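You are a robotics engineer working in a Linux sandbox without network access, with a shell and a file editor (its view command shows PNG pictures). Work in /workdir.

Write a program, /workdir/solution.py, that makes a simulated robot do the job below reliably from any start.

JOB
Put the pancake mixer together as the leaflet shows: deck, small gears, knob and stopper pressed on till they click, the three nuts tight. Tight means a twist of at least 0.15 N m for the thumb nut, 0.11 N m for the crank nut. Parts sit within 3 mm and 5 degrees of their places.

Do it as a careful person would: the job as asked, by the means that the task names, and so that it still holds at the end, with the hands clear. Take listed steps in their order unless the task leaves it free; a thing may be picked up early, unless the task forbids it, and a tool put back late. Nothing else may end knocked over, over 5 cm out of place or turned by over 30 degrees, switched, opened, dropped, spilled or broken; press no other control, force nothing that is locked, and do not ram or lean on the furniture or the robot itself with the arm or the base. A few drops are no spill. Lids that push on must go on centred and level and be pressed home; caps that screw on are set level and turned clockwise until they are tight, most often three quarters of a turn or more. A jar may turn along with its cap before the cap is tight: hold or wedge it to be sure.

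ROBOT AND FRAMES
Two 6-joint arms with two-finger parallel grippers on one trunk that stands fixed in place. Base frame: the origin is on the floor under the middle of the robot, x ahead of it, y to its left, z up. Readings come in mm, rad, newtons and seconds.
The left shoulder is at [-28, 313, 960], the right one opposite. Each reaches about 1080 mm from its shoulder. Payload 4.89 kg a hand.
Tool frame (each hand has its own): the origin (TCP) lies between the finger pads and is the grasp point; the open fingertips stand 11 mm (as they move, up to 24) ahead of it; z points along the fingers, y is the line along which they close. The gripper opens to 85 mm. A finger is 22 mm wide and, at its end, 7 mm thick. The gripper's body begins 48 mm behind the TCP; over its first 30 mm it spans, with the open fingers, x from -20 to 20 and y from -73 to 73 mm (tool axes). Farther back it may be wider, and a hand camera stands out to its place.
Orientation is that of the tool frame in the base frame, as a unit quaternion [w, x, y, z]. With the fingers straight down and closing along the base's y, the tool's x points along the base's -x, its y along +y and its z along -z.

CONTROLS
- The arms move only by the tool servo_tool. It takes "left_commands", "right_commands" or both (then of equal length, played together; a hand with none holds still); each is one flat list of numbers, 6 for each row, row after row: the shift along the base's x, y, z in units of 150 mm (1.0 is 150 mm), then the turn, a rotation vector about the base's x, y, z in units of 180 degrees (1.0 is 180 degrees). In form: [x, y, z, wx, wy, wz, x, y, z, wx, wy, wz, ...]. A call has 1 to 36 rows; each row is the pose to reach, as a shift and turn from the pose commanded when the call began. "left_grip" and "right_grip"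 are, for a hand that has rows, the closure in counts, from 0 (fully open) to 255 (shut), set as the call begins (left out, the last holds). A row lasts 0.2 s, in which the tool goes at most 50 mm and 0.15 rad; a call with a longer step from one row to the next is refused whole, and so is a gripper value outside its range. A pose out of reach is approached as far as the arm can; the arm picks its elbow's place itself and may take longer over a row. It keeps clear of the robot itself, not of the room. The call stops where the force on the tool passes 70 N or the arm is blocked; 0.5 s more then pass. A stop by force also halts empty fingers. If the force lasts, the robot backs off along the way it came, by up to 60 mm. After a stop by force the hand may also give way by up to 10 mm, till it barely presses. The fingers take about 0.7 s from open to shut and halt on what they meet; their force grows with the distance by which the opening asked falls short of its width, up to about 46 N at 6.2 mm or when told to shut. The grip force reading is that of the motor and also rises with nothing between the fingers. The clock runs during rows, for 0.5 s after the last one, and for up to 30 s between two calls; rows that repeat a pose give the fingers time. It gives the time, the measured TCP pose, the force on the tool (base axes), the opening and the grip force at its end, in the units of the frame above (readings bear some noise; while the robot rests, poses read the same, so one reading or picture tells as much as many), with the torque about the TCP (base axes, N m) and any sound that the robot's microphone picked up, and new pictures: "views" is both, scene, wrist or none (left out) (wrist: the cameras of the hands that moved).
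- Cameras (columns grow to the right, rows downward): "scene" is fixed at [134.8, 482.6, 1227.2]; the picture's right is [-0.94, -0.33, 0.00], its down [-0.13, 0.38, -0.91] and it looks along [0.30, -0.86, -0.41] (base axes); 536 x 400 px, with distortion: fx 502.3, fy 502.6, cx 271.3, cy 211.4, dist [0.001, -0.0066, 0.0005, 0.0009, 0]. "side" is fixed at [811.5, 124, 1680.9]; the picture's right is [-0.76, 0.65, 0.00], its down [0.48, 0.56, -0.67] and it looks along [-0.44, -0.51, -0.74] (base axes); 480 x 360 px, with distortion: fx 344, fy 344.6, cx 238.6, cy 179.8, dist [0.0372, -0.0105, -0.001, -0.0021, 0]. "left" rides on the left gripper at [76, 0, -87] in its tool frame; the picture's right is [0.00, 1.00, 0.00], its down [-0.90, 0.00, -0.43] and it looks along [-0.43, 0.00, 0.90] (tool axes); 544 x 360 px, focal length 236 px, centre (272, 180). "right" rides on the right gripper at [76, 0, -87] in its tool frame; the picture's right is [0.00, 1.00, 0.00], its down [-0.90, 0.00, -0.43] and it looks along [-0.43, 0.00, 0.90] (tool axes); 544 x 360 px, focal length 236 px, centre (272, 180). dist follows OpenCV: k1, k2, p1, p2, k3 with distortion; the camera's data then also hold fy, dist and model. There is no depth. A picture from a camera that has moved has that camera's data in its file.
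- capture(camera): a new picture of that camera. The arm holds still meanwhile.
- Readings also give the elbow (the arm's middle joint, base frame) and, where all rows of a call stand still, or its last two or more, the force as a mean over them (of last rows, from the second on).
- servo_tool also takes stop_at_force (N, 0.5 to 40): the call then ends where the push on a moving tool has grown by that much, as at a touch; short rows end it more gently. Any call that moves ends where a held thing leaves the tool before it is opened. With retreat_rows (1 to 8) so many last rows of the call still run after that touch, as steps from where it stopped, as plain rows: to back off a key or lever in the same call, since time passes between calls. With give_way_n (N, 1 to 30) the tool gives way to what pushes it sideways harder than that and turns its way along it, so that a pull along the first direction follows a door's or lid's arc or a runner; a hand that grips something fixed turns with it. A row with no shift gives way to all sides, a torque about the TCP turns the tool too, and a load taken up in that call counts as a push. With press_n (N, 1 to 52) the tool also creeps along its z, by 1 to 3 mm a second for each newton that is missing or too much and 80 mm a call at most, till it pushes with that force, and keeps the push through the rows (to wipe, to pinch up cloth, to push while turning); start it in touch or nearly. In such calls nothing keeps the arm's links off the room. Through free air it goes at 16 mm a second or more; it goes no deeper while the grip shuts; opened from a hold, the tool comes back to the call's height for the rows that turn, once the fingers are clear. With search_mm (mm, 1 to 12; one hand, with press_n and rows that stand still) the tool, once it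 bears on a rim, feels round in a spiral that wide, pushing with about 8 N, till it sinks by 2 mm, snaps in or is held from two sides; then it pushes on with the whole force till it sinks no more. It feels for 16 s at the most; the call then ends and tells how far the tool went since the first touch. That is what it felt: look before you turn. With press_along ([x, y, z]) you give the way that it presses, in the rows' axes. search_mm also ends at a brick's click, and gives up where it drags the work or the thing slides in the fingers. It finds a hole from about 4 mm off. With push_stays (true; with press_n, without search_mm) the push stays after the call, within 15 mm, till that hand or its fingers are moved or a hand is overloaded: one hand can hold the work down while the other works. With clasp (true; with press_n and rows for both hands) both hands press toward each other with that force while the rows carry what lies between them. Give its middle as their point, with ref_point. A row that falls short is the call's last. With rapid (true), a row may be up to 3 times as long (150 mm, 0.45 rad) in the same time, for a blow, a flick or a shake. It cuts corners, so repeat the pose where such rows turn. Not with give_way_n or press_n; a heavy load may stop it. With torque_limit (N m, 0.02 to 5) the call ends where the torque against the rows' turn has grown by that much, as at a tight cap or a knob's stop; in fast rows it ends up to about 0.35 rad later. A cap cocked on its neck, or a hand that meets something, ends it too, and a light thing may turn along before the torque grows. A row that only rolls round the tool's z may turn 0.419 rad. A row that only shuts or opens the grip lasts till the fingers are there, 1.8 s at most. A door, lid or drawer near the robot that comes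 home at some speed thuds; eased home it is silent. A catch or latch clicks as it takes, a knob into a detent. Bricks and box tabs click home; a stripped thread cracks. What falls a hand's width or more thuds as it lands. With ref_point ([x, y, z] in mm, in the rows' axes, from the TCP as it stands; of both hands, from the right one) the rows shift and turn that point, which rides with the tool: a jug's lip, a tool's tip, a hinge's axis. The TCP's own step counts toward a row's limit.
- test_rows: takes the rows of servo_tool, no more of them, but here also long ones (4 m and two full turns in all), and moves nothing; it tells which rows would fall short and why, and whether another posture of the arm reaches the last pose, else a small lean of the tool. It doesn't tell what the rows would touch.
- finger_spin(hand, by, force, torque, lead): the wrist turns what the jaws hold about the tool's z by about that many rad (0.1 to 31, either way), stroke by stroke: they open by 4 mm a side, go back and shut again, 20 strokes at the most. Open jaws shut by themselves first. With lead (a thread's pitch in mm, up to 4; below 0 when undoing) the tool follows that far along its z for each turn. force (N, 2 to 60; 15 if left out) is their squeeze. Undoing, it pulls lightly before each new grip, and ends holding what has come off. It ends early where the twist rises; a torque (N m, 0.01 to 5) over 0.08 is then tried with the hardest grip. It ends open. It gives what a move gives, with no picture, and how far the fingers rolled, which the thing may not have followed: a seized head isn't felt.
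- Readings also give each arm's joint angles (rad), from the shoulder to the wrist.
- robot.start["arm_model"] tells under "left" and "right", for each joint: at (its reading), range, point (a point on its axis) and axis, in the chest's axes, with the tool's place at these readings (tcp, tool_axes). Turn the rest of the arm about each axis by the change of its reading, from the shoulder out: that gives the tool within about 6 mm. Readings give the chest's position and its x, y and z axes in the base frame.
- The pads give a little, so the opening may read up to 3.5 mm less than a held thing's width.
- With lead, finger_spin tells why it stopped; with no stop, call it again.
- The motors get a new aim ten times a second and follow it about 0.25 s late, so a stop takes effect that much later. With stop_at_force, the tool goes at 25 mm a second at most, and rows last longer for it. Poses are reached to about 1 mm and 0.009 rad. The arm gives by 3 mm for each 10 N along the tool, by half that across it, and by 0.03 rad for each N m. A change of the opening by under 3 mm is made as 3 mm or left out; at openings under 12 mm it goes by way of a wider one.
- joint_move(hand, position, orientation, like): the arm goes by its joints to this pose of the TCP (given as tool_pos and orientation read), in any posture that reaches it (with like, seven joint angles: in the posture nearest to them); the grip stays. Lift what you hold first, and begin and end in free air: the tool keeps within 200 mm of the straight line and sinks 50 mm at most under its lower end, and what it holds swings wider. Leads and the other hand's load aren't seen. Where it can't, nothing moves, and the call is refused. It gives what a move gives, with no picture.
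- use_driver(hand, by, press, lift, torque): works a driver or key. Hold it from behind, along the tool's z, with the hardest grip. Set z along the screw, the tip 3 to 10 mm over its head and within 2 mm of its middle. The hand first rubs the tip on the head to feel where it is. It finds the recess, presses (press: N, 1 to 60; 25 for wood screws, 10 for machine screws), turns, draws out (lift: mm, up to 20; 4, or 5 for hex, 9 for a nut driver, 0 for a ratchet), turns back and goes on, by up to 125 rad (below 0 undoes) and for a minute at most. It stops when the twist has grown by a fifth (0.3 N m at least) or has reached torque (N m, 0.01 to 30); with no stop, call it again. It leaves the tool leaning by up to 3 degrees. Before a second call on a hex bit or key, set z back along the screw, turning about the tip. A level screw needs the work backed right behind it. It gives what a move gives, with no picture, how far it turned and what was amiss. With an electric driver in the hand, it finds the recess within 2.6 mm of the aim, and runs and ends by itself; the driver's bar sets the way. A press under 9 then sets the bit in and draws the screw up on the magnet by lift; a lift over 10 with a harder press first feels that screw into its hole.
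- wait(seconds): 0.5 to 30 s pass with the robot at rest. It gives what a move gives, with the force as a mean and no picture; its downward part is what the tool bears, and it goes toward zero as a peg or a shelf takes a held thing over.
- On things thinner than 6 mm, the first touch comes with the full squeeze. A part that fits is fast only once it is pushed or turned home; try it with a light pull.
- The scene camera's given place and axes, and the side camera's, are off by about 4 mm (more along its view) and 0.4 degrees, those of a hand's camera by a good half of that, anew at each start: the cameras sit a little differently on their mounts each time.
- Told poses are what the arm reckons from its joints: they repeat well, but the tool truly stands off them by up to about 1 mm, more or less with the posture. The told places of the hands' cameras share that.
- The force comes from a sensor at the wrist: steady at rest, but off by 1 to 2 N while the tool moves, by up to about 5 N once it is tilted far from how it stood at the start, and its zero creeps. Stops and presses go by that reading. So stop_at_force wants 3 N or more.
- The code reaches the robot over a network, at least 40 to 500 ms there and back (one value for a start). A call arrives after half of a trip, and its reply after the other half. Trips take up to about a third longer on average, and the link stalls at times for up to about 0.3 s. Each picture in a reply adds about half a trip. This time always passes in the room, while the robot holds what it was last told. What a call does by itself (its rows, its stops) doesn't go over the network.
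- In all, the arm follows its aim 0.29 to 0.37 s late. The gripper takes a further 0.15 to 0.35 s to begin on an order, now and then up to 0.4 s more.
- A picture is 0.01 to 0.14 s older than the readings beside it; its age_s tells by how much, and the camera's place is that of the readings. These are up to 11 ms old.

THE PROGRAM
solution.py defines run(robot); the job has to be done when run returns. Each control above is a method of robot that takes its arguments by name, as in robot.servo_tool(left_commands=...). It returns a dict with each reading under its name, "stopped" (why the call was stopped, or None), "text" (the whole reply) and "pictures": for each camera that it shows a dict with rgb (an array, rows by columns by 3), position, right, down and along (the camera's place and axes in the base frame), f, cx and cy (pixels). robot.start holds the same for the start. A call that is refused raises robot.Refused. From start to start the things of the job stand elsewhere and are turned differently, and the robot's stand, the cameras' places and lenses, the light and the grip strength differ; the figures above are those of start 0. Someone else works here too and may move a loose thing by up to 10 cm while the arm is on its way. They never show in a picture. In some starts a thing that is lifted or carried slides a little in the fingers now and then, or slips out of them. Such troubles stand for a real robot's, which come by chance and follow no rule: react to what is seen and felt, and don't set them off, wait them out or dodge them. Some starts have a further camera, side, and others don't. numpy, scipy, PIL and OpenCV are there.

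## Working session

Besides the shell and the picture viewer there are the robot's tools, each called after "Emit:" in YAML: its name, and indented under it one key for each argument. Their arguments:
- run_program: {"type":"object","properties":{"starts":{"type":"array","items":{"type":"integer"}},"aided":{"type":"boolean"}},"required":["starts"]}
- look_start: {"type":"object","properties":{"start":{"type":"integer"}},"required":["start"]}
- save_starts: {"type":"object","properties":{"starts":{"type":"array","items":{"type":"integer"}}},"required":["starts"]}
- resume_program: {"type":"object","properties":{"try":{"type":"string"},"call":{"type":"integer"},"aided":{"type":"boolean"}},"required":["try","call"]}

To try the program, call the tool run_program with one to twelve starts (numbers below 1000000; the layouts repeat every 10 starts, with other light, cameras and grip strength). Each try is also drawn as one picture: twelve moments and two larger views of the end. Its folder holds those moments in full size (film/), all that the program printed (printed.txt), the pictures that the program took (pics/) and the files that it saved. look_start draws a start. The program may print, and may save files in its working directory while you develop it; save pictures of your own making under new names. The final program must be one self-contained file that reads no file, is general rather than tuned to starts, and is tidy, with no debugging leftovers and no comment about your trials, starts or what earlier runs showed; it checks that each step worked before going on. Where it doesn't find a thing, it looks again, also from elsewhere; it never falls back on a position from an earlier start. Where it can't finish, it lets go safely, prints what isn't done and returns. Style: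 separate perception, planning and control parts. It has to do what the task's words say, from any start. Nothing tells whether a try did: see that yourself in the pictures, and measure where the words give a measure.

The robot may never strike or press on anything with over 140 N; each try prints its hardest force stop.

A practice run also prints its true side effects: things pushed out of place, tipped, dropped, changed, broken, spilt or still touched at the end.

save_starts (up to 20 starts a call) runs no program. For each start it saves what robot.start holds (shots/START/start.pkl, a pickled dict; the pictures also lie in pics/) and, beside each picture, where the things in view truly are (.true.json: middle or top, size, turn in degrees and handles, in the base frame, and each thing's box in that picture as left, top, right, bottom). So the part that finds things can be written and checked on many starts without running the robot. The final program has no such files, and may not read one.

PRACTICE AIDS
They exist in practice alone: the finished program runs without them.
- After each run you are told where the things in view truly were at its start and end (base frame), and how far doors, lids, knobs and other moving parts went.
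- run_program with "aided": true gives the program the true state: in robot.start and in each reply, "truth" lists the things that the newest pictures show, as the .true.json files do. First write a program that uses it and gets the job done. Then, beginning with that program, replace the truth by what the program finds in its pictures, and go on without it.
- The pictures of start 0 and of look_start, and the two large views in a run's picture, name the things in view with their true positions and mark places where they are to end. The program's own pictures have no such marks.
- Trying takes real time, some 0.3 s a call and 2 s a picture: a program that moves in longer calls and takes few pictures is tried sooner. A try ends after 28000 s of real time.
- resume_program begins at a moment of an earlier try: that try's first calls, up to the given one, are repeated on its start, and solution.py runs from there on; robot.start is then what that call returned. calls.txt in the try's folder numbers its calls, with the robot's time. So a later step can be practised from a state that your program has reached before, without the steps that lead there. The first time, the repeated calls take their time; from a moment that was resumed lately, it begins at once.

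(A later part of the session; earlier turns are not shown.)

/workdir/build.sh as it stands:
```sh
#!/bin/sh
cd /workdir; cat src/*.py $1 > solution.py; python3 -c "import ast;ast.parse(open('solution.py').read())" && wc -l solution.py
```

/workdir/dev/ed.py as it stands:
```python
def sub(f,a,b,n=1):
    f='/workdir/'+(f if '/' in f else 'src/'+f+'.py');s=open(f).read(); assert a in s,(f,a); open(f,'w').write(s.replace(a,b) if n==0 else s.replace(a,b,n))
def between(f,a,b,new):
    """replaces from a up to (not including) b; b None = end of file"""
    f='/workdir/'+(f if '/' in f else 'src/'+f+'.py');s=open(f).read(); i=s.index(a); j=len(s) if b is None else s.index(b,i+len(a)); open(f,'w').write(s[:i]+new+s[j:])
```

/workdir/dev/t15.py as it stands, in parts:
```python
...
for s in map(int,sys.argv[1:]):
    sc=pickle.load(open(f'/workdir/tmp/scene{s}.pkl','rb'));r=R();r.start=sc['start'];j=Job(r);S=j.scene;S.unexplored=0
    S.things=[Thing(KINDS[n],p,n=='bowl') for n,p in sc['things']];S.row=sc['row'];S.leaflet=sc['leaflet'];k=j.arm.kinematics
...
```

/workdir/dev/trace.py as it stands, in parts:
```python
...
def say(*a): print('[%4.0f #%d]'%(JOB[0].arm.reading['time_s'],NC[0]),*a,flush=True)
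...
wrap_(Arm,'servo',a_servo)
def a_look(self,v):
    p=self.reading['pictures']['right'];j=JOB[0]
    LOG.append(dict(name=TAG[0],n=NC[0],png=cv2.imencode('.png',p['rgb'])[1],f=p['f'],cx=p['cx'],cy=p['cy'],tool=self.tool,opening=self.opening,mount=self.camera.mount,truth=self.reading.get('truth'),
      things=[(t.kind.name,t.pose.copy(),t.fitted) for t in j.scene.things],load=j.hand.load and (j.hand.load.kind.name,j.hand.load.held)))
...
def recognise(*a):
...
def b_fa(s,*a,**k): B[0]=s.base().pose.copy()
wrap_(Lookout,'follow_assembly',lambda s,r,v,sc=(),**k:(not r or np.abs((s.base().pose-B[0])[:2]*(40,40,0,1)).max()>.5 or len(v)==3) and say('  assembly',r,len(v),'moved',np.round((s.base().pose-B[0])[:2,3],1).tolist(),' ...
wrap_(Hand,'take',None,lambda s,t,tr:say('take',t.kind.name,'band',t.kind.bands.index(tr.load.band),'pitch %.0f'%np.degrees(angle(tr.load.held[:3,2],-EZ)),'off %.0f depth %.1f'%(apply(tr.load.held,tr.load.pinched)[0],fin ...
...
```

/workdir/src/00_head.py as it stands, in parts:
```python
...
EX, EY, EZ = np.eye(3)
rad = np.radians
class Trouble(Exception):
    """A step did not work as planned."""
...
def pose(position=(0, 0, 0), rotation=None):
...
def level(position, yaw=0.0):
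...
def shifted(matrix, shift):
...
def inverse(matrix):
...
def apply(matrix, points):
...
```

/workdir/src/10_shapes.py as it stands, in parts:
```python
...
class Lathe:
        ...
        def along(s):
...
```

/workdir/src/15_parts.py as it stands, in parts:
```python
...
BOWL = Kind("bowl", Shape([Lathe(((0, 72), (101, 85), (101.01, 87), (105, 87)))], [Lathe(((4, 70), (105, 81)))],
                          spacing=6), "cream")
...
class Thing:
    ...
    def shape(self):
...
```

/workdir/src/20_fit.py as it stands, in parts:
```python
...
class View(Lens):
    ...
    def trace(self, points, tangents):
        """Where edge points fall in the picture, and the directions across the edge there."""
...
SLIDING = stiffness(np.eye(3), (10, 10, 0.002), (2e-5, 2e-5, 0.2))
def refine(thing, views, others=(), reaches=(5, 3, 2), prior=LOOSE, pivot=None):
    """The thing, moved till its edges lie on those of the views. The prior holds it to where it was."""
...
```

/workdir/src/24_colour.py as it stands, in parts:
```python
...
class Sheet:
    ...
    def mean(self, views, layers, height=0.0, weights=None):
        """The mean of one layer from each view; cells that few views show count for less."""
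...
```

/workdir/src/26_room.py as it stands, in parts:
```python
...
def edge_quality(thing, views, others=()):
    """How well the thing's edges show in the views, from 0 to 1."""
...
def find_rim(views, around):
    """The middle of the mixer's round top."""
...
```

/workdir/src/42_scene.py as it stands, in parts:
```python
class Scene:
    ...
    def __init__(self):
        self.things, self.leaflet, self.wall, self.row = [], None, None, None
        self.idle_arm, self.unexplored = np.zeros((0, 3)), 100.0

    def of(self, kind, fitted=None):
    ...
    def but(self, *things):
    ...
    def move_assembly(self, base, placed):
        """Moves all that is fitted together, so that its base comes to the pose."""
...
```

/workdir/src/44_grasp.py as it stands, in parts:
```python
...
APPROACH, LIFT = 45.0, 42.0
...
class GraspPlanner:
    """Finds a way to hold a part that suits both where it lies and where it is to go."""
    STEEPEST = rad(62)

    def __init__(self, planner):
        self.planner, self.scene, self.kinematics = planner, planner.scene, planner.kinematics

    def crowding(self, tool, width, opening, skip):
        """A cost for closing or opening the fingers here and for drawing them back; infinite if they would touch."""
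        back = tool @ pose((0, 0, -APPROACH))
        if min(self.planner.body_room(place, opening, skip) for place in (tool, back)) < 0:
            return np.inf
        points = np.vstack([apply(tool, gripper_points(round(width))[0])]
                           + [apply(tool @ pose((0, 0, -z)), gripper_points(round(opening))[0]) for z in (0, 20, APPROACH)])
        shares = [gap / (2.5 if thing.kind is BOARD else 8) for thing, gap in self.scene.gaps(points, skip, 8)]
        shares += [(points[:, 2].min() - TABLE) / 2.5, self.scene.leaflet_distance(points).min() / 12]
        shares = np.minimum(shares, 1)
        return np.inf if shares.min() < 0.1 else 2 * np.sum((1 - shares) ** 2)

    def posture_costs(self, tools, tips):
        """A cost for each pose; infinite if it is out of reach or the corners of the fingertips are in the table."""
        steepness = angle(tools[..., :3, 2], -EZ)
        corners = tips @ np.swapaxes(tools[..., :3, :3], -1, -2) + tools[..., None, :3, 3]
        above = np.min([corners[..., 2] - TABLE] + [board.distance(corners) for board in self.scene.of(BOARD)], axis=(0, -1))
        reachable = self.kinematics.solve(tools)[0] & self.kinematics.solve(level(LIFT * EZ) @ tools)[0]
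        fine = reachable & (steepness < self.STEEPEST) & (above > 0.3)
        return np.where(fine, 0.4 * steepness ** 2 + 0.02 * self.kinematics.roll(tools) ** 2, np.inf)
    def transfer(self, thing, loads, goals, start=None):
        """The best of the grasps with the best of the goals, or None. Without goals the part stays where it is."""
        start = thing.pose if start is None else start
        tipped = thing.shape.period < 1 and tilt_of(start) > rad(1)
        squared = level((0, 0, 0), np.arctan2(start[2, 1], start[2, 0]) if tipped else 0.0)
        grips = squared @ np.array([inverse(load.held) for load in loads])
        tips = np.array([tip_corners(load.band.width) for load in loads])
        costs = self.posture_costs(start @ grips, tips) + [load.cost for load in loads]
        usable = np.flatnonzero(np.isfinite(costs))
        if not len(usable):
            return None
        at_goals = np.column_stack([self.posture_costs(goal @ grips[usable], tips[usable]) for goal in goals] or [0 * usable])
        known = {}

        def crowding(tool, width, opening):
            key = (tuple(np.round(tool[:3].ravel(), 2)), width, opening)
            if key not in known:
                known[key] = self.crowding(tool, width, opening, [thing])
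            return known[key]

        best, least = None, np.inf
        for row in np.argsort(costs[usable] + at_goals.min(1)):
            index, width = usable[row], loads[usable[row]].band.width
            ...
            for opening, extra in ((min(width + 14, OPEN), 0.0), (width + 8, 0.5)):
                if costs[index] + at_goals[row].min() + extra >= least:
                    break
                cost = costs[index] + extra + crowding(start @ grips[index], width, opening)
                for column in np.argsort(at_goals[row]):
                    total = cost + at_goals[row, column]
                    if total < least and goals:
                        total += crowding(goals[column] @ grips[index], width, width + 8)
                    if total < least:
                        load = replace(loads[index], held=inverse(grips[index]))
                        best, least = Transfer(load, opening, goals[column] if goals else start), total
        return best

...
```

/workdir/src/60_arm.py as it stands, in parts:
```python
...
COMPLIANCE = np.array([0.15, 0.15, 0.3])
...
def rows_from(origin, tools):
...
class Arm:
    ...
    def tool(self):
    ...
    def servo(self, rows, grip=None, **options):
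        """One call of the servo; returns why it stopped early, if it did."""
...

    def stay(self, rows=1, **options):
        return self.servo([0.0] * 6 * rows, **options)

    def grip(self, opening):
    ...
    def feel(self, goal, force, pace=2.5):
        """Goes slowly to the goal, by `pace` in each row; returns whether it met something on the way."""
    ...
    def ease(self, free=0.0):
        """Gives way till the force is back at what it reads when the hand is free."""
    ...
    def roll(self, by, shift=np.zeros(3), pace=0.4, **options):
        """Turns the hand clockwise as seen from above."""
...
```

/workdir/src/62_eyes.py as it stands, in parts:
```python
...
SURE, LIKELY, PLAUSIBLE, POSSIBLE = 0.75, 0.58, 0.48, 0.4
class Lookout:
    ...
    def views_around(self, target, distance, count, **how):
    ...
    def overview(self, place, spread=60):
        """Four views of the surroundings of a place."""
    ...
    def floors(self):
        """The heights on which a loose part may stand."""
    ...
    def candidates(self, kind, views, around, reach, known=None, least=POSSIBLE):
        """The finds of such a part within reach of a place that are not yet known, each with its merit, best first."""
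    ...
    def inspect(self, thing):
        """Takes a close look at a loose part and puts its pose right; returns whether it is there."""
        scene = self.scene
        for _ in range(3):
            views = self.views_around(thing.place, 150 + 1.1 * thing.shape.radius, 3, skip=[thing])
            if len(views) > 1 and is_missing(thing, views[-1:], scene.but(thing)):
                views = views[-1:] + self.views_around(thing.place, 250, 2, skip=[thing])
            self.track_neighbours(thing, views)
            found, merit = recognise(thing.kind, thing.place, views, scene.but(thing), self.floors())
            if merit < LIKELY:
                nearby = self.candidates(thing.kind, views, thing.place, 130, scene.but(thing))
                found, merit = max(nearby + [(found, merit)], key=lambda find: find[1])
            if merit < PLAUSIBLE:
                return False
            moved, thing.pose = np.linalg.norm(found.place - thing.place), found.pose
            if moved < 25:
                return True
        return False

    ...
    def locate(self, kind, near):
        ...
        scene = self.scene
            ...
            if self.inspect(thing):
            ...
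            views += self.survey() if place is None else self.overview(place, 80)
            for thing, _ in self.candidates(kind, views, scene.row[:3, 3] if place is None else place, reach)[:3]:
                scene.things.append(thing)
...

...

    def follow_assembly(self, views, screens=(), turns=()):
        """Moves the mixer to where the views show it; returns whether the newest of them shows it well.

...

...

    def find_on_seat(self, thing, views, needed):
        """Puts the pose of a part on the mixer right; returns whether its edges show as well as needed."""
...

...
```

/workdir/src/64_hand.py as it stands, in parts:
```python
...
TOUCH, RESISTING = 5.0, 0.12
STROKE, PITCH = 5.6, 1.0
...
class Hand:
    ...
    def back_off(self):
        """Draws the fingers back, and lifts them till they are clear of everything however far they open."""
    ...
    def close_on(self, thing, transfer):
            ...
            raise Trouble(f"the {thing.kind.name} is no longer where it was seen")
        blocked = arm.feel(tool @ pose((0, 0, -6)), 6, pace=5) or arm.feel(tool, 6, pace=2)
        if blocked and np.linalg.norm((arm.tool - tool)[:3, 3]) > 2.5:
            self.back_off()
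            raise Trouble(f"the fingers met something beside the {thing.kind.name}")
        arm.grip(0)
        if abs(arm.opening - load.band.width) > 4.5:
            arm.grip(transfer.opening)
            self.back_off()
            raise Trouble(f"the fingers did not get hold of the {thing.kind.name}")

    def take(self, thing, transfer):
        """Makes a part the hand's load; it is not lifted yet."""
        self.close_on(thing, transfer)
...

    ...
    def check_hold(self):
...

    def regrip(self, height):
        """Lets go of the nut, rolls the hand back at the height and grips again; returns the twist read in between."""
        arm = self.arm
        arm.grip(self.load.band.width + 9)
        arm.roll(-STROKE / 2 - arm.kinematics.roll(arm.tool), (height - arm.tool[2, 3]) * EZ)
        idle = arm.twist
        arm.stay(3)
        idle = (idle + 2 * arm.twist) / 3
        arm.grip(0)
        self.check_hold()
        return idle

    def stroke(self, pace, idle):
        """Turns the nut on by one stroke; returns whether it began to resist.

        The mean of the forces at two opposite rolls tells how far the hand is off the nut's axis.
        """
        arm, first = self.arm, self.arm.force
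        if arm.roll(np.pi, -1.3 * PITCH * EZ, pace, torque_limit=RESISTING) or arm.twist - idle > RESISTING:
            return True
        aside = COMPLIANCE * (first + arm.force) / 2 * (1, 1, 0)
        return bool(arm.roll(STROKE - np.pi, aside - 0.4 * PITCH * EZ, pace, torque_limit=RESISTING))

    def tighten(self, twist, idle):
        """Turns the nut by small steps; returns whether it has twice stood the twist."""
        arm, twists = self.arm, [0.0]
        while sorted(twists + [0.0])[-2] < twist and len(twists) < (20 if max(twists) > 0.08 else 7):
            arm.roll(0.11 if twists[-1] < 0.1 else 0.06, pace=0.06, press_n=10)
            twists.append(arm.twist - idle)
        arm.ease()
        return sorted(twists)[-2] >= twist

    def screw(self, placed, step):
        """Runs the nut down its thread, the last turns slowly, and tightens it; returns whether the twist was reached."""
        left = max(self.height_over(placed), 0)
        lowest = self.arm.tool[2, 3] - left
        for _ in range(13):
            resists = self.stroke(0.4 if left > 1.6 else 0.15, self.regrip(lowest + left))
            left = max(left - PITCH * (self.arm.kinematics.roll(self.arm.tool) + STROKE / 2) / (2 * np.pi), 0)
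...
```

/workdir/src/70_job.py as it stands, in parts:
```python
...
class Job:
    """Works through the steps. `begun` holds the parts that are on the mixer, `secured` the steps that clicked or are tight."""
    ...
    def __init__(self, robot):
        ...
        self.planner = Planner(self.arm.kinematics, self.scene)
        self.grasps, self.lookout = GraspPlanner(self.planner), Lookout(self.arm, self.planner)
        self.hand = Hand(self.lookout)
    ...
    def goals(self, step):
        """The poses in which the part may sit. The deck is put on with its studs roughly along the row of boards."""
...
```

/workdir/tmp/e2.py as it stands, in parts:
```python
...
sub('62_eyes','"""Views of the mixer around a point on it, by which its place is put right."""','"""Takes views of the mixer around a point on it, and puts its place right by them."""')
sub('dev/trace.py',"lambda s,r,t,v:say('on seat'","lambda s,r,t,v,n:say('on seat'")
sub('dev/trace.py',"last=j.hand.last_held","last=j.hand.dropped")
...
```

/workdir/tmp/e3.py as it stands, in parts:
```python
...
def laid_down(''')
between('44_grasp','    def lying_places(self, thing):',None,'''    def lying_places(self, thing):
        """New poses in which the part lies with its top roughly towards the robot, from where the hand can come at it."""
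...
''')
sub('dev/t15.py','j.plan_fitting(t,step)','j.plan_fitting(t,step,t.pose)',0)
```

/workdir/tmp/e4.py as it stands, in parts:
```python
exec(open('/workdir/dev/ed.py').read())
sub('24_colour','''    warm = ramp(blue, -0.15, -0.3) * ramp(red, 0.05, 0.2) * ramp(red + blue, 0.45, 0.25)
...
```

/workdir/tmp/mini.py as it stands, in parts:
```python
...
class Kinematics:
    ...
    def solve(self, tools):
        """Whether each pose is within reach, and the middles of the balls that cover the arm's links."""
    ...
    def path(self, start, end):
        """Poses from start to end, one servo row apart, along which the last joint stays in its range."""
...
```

View /workdir/tmp/a.png

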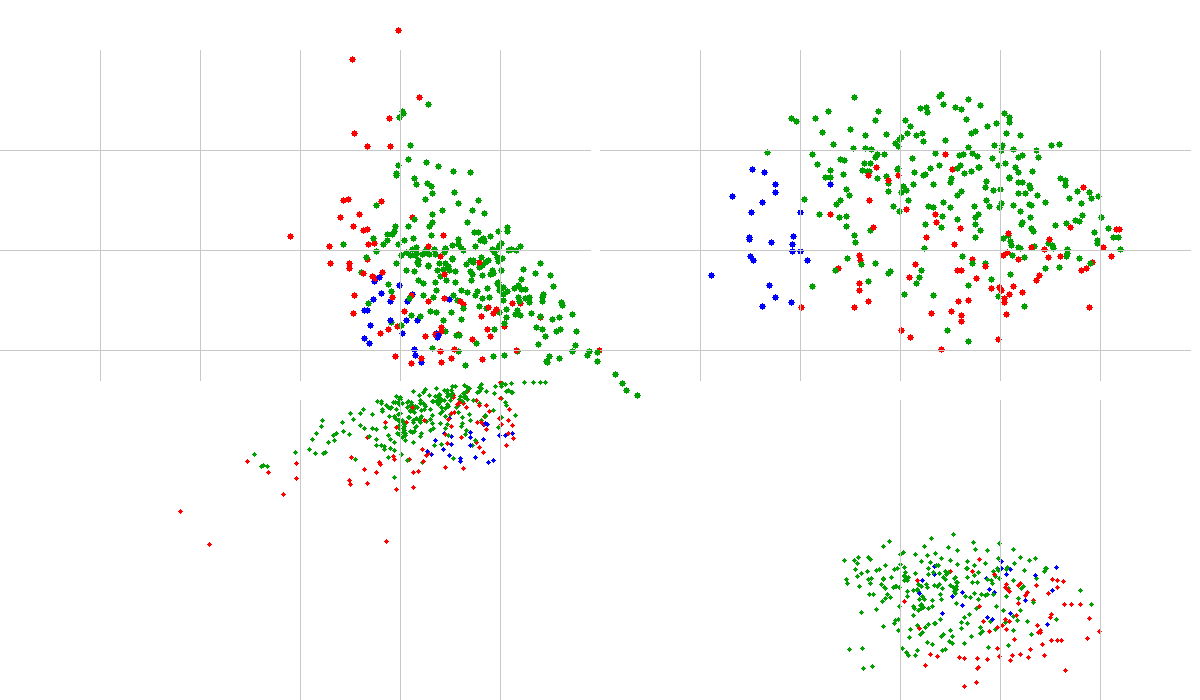

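```bash
cd /workdir; cat > tmp/e5.py <<'E'
exec(open('/workdir/dev/ed.py').read())
sub('60_arm','''    def stay(self, rows=1, **options):''','''    def meets_itself(self, tool):
        """Whether the robot's body or its other arm is in the way of a pose or of the approach to it."""
        kinematics = self.kinematics
        if np.hypot(*kinematics.solve(tool)[1][:, :2].T).min() > 300:
            return False
        goal = kinematics.tool(tool[:3, 3], tool[:3, 2], kinematics.roll(self.tool))
        tools = kinematics.path(self.tool, goal @ pose((0, 0, -APPROACH)))[::-3][::-1] + [goal]
        try:
            return "would meet" in self.robot.test_rows(right_commands=rows_from(self.tool, tools))["text"]
        except self.robot.Refused:
            return False

    def stay(self, rows=1, **options):''')
sub('44_grasp','''    """Finds a way to hold a part that suits both where it lies and where it is to go."""''','''    """Finds a way to hold a part that suits both where it lies and where it is to go.

    `is_barred` tells whether the robot is in its own way at a pose.
    """''')
sub('44_grasp','''    def __init__(self, planner):
        self.planner, self.scene, self.kinematics = planner, planner.scene, planner.kinematics
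''','''    def __init__(self, planner, is_barred):
        self.planner, self.scene, self.kinematics = planner, planner.scene, planner.kinematics
        self.is_barred = is_barred
''')
sub('44_grasp','''        return np.inf if shares.min() < 0.1 else 2 * np.sum((1 - shares) ** 2)''','''        return np.inf if shares.min() < 0.1 else 2 * np.sum((1 - shares) ** 2)

    def setback_costs(self, tools):
        """A cost for each pose that is like one in which the fingers have failed to take hold."""
        costs = np.zeros(len(tools))
        for failed in self.scene.failed_grasps:
            alike = np.abs(np.sum(tools[:, :3, :3] * failed[:3, :3], axis=1)).min(1) > np.cos(rad(20))
            costs += alike & (np.linalg.norm(tools[:, :3, 3] - failed[:3, 3], axis=1) < 12)
        return costs''')
sub('44_grasp','''tips) + [load.cost for load in loads]
''','''tips) + self.setback_costs(start @ grips) + [load.cost for load in loads]
''')
sub('44_grasp','''        known = {}

''','''        known, barred = {}, {}

        def is_barred(tool):
            key = tuple(np.round(np.r_[tool[:3, 3] / 10, tool[:3, 2] * 15]))
            if key not in barred:
                barred[key] = self.is_barred(tool)
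            return barred[key]

''')
sub('44_grasp','''                    if total < least:
                        load =''','''                    if total < least and not any(is_barred(end @ grips[index]) for end in [start] + goals[column:column + 1]):
                        load =''')
sub('70_job','GraspPlanner(self.planner)','GraspPlanner(self.planner, self.arm.meets_itself)')
sub('42_scene','self.idle_arm, self.unexplored = np.zeros((0, 3)), 100.0','self.idle_arm, self.unexplored, self.failed_grasps = np.zeros((0, 3)), 100.0, []')
between('64_hand','        blocked = arm.feel(tool @ pose((0, 0, -6))','    def take(','''        blocked = arm.feel(tool @ pose((0, 0, -6)), 6, pace=5) or arm.feel(tool, 6, pace=2)
        arrived = np.linalg.norm((arm.tool - tool)[:3, 3]) < (2.5 if blocked else 4)
        if arrived:
            arm.grip(0)
            if abs(arm.opening - load.band.width) < 4.5:
                return
            arm.grip(transfer.opening)
        self.scene.failed_grasps.append(tool)
        self.back_off()
        raise Trouble(f"the fingers did not {'get hold of' if arrived else 'reach'} the {thing.kind.name}")

''')
between('64_hand','    def regrip(self, height):','    def screw(','''    def regrip(self, height):
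        """Lets go of the nut, rolls the hand back at the height and grips again; returns the twist read in between."""
        arm = self.arm
        arm.grip(self.load.band.width + 9)
        arm.roll(-STROKE / 2 - arm.kinematics.roll(arm.tool), (height - arm.tool[2, 3]) * EZ)
        idle = arm.twist
        arm.servo(3 * rows_from(arm.tool, [shifted(arm.tool, (height - arm.tool[2, 3]) * EZ)]))
        idle = (idle + 2 * arm.twist) / 3
        arm.grip(0)
        self.check_hold()
        return idle

    def stroke(self, pace, idle):
        """Turns the nut on by one stroke, bearing down on it a little; returns whether it began to resist.

        The mean of the forces at two opposite rolls tells how far the hand is off the nut's axis.
        """
        arm, first = self.arm, self.arm.force
        if arm.roll(np.pi, -2 * PITCH * EZ, pace, torque_limit=RESISTING) or arm.twist - idle > RESISTING:
            return True
        aside = COMPLIANCE * (first + arm.force) / 2 * (1, 1, 0)
        return bool(arm.roll(STROKE - np.pi, aside - 0.4 * PITCH * EZ, pace, torque_limit=RESISTING))

    def tighten(self, twist, idle):
        """Turns the nut by small steps; returns whether it has stood the twist, as a mean of two readings.

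        The hand bears down harder and harder, and towards the mixer's middle, to keep the mixer from turning along.
        """
        arm, twists = self.arm, [0.0, 0.0]
        inward = (self.lookout.base().pose - arm.tool)[:3, 3] * (1, 1, 0) / 70
        for force in (12, 12, 15, 15, 20, 20, 25, 25):
            if np.mean(sorted(twists)[-2:]) < twist:
                arm.roll(0.11 if max(twists) < 0.1 else 0.06, 0.12 * inward, pace=0.06, press_n=force)
                twists.append(arm.twist - idle)
        arm.ease()
        return np.mean(sorted(twists)[-2:]) >= 0.85 * twist

''')
between('62_eyes','    def follow_assembly(','    def find_on_seat(','''    def follow_assembly(self, views, screens=(), turn_by=0, needed=0.22):
        """Moves the mixer to where the views show it; returns whether the newest of them shows it as well as needed.

        With turn_by it is sought farther off, and turned by up to so many degrees.
        """
        mixer = self.mixer()
        starts = [mixer]
        if turn_by:
            rough = refine(mixer, views, screens, (12, 8, 5), SLIDING).pose
            turned = [Thing(mixer.kind, rough @ level((0, 0, 0), yaw)) for yaw in rad(np.arange(-turn_by, turn_by + 1, 3))]
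            starts += sorted(turned, key=lambda thing: -edge_quality(thing, views, screens))[:2]
        fits = [refine(start, views, screens, (4, 3, 2), SLIDING) for start in starts]
        found = max(fits, key=lambda fit: edge_quality(fit, views, screens))
        fine = edge_quality(found, views[-1:], screens) > needed
        if fine:
            self.scene.move_assembly(self.base(), found.pose)
        return fine

    def view_assembly(self, focus):
        """Takes views of the mixer around a point on it, and puts its place right by them."""
        scene = self.scene
        for needed in (0.28, 0.25, 0.22):
            base, bowl = self.base(), scene.of(BOWL)[0]
            on_base = apply(inverse(base.pose), focus)
            views = self.views_around(focus, 200, 3, skip=[bowl])
            if len(views) > 1 and (self.follow_assembly(views, (), 15, 0.4) or self.follow_assembly(views, (), 87, needed)):
                self.assembly_views = views
                return
            views = self.overview(bowl.place)
            shift = (find_rim(views, bowl.place) - bowl.place) * (1, 1, 0)
            scene.move_assembly(base, shifted(base.pose, shift))
            self.follow_assembly(views, (), 180)
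            focus = apply(base.pose, on_base)
        raise Trouble("the mixer was not found")

''')
sub('62_eyes','''            if merit < PLAUSIBLE:
                return False
''','''            if POSSIBLE / 2 < merit < LIKELY:
                views = self.views_around(found.place, 170 + 1.1 * thing.shape.radius, 4, leans=(0.2, 0.55), skip=[thing])
                again = recognise(thing.kind, found.place, views, scene.but(thing), self.floors())
                found, merit = max(again, (found, merit), key=lambda find: find[1])
            if merit < PLAUSIBLE:
                return False
''')
sub('62_eyes','''            for thing, _ in self.candidates(kind, views, scene.row[:3, 3] if place is None else place, reach)[:3]:''','''            around, least = (scene.row[:3, 3], POSSIBLE / 2) if place is None else (place, POSSIBLE)
            for thing, _ in self.candidates(kind, views, around, reach, least=least)[:3]:''')
sub('dev/trace.py','lambda s,r,v,sc=(),**k:(not r','lambda s,r,v,sc=(),*a,**k:(not r')
sub('dev/trace.py',"def a_look(self,v):","def a_mi(self,r,tool):\n    if np.hypot(*self.kinematics.solve(tool)[1][:,:2].T).min()<=300: NC[0]+=1\n    if r: say('    barred',tool[:3,3],tool[:3,2])\nwrap_(Arm,'meets_itself',a_mi)\ndef a_look(self,v):")
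sub('dev/t15.py','j=Job(r);','j=Job(r);j.grasps.is_barred=lambda t:False;')
E
python3 tmp/e5.py; ./build.sh dev/trace.py; cd dev; python3 t15.py 6 2>&1 | cut -c1-160; grep -n "goals" ../src/44_grasp.py | head; tmp=1; sed -n 170,182p ../runs/020_start54/printed.txt | cut -c1-170
```

```text
2521 solution.py
6 leaflet [1. 2.] 0.4
6 LAY beater tilt 86 band 2 pitch 90 off 0 depth 7.0 open+14 steep 15 15 crowd [0.26 0.  ] 13.3s
6 fit beater tilt 86 band 0 pitch 30 off 4 depth 3.0 open+14 steep 56 30 crowd [0.   1.24] 6.9s
6 LAY small gear tilt 90 band 0 pitch 90 off 0 depth 7.0 open+14 steep 0 0 crowd [0.03 0.  ] 5.3s
6 stand small gear tilt 90 band 1 pitch 45 off -0 depth 3.0 open+14 steep 45 45 crowd [0.   0.01] 1.2s
131:    def transfer(self, thing, loads, goals, start=None):
132:        """The best of the grasps with the best of the goals, or None. Without goals the part stays where it is."""
142:        at_goals = np.column_stack([self.posture_costs(goal @ grips[usable], tips[usable]) for goal in goals] or [0 * usable])
158:        for row in np.argsort(costs[usable] + at_goals.min(1)):
160:            if costs[index] + at_goals[row].min() >= least or best and len(known) > 1500:
163:                if costs[index] + at_goals[row].min() + extra >= least:
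166:                for column in np.argsort(at_goals[row]):
167:                    total = cost + at_goals[row, column]
168:                    if total < least and goals:
169:                        total += crowding(goals[column] @ grips[index], width, width + 8)
[ 969 #451] ADVANCE thumb nut (resume call 452)
[ 983 #457] inspect True thumb nut [ 560.7 -679.9  756.7] tilt 0.0 yaw 0.0 | true -0.7 -1.1 +0.3 tilt 0 yaw 139 merits [99.8]
[ 983 #457] take thumb nut band 0 pitch 0 off 0 depth 5.5 open 38 goal [ 571.  -380.   875.2] tilt 0
[ 995 #462]     take {} [ 561.2 -680.   777.2] roll 0.06 F [ 0.2  0.6 -0.8] tq 0.000 op 23.5  
[1001 #466]   SLID 8.0 thumb nut [ 572.5 -380.1  936.1] tilt 0.9 yaw 41.5 | true -0.5 -0.9 +0.9 tilt 0 yaw 177
Trying again: the thumb nut has slid in the fingers.
[1013 #473]     put_down {'stop_at_force': 5.0} [ 559.5 -679.   784.1] roll 0.07 F [0.4 1.2 0.3] tq 0.010 op 23.2 stopped in row 9 (right hand): the for 
[1032 #481]   assembly True 3 moved [-0.4, -0.1] -0.2 q 0.53  true -0.2 -0.4 -0.0 tilt 0 yaw -123
[1032 #481] ADVANCE thumb nut (resume call 482)
[1047 #487] inspect True thumb nut [ 560.3 -679.3  756.7] tilt 0.0 yaw 0.0 | true -0.3 -0.7 +0.3 tilt 0 yaw 135 merits [99.3]
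[1047 #487] take thumb nut band 0 pitch 0 off 0 depth 5.5 open 38 goal [ 570.8 -380.2  875.2] tilt 0
[1058 #492]     take {} [ 560.2 -679.5  777.7] roll 0.06 F [ 0.5  0.7 -0.9] tq 0.000 op 23.2  
[1072 #500]     lower_into {'stop_at_force': 5.0} [ 571.6 -380.2  913.5] roll -0.13 F [ 0.4  1.1 -0.7] tq 0.010 op 23.2 stopped in row 8 (right hand): the for 
```

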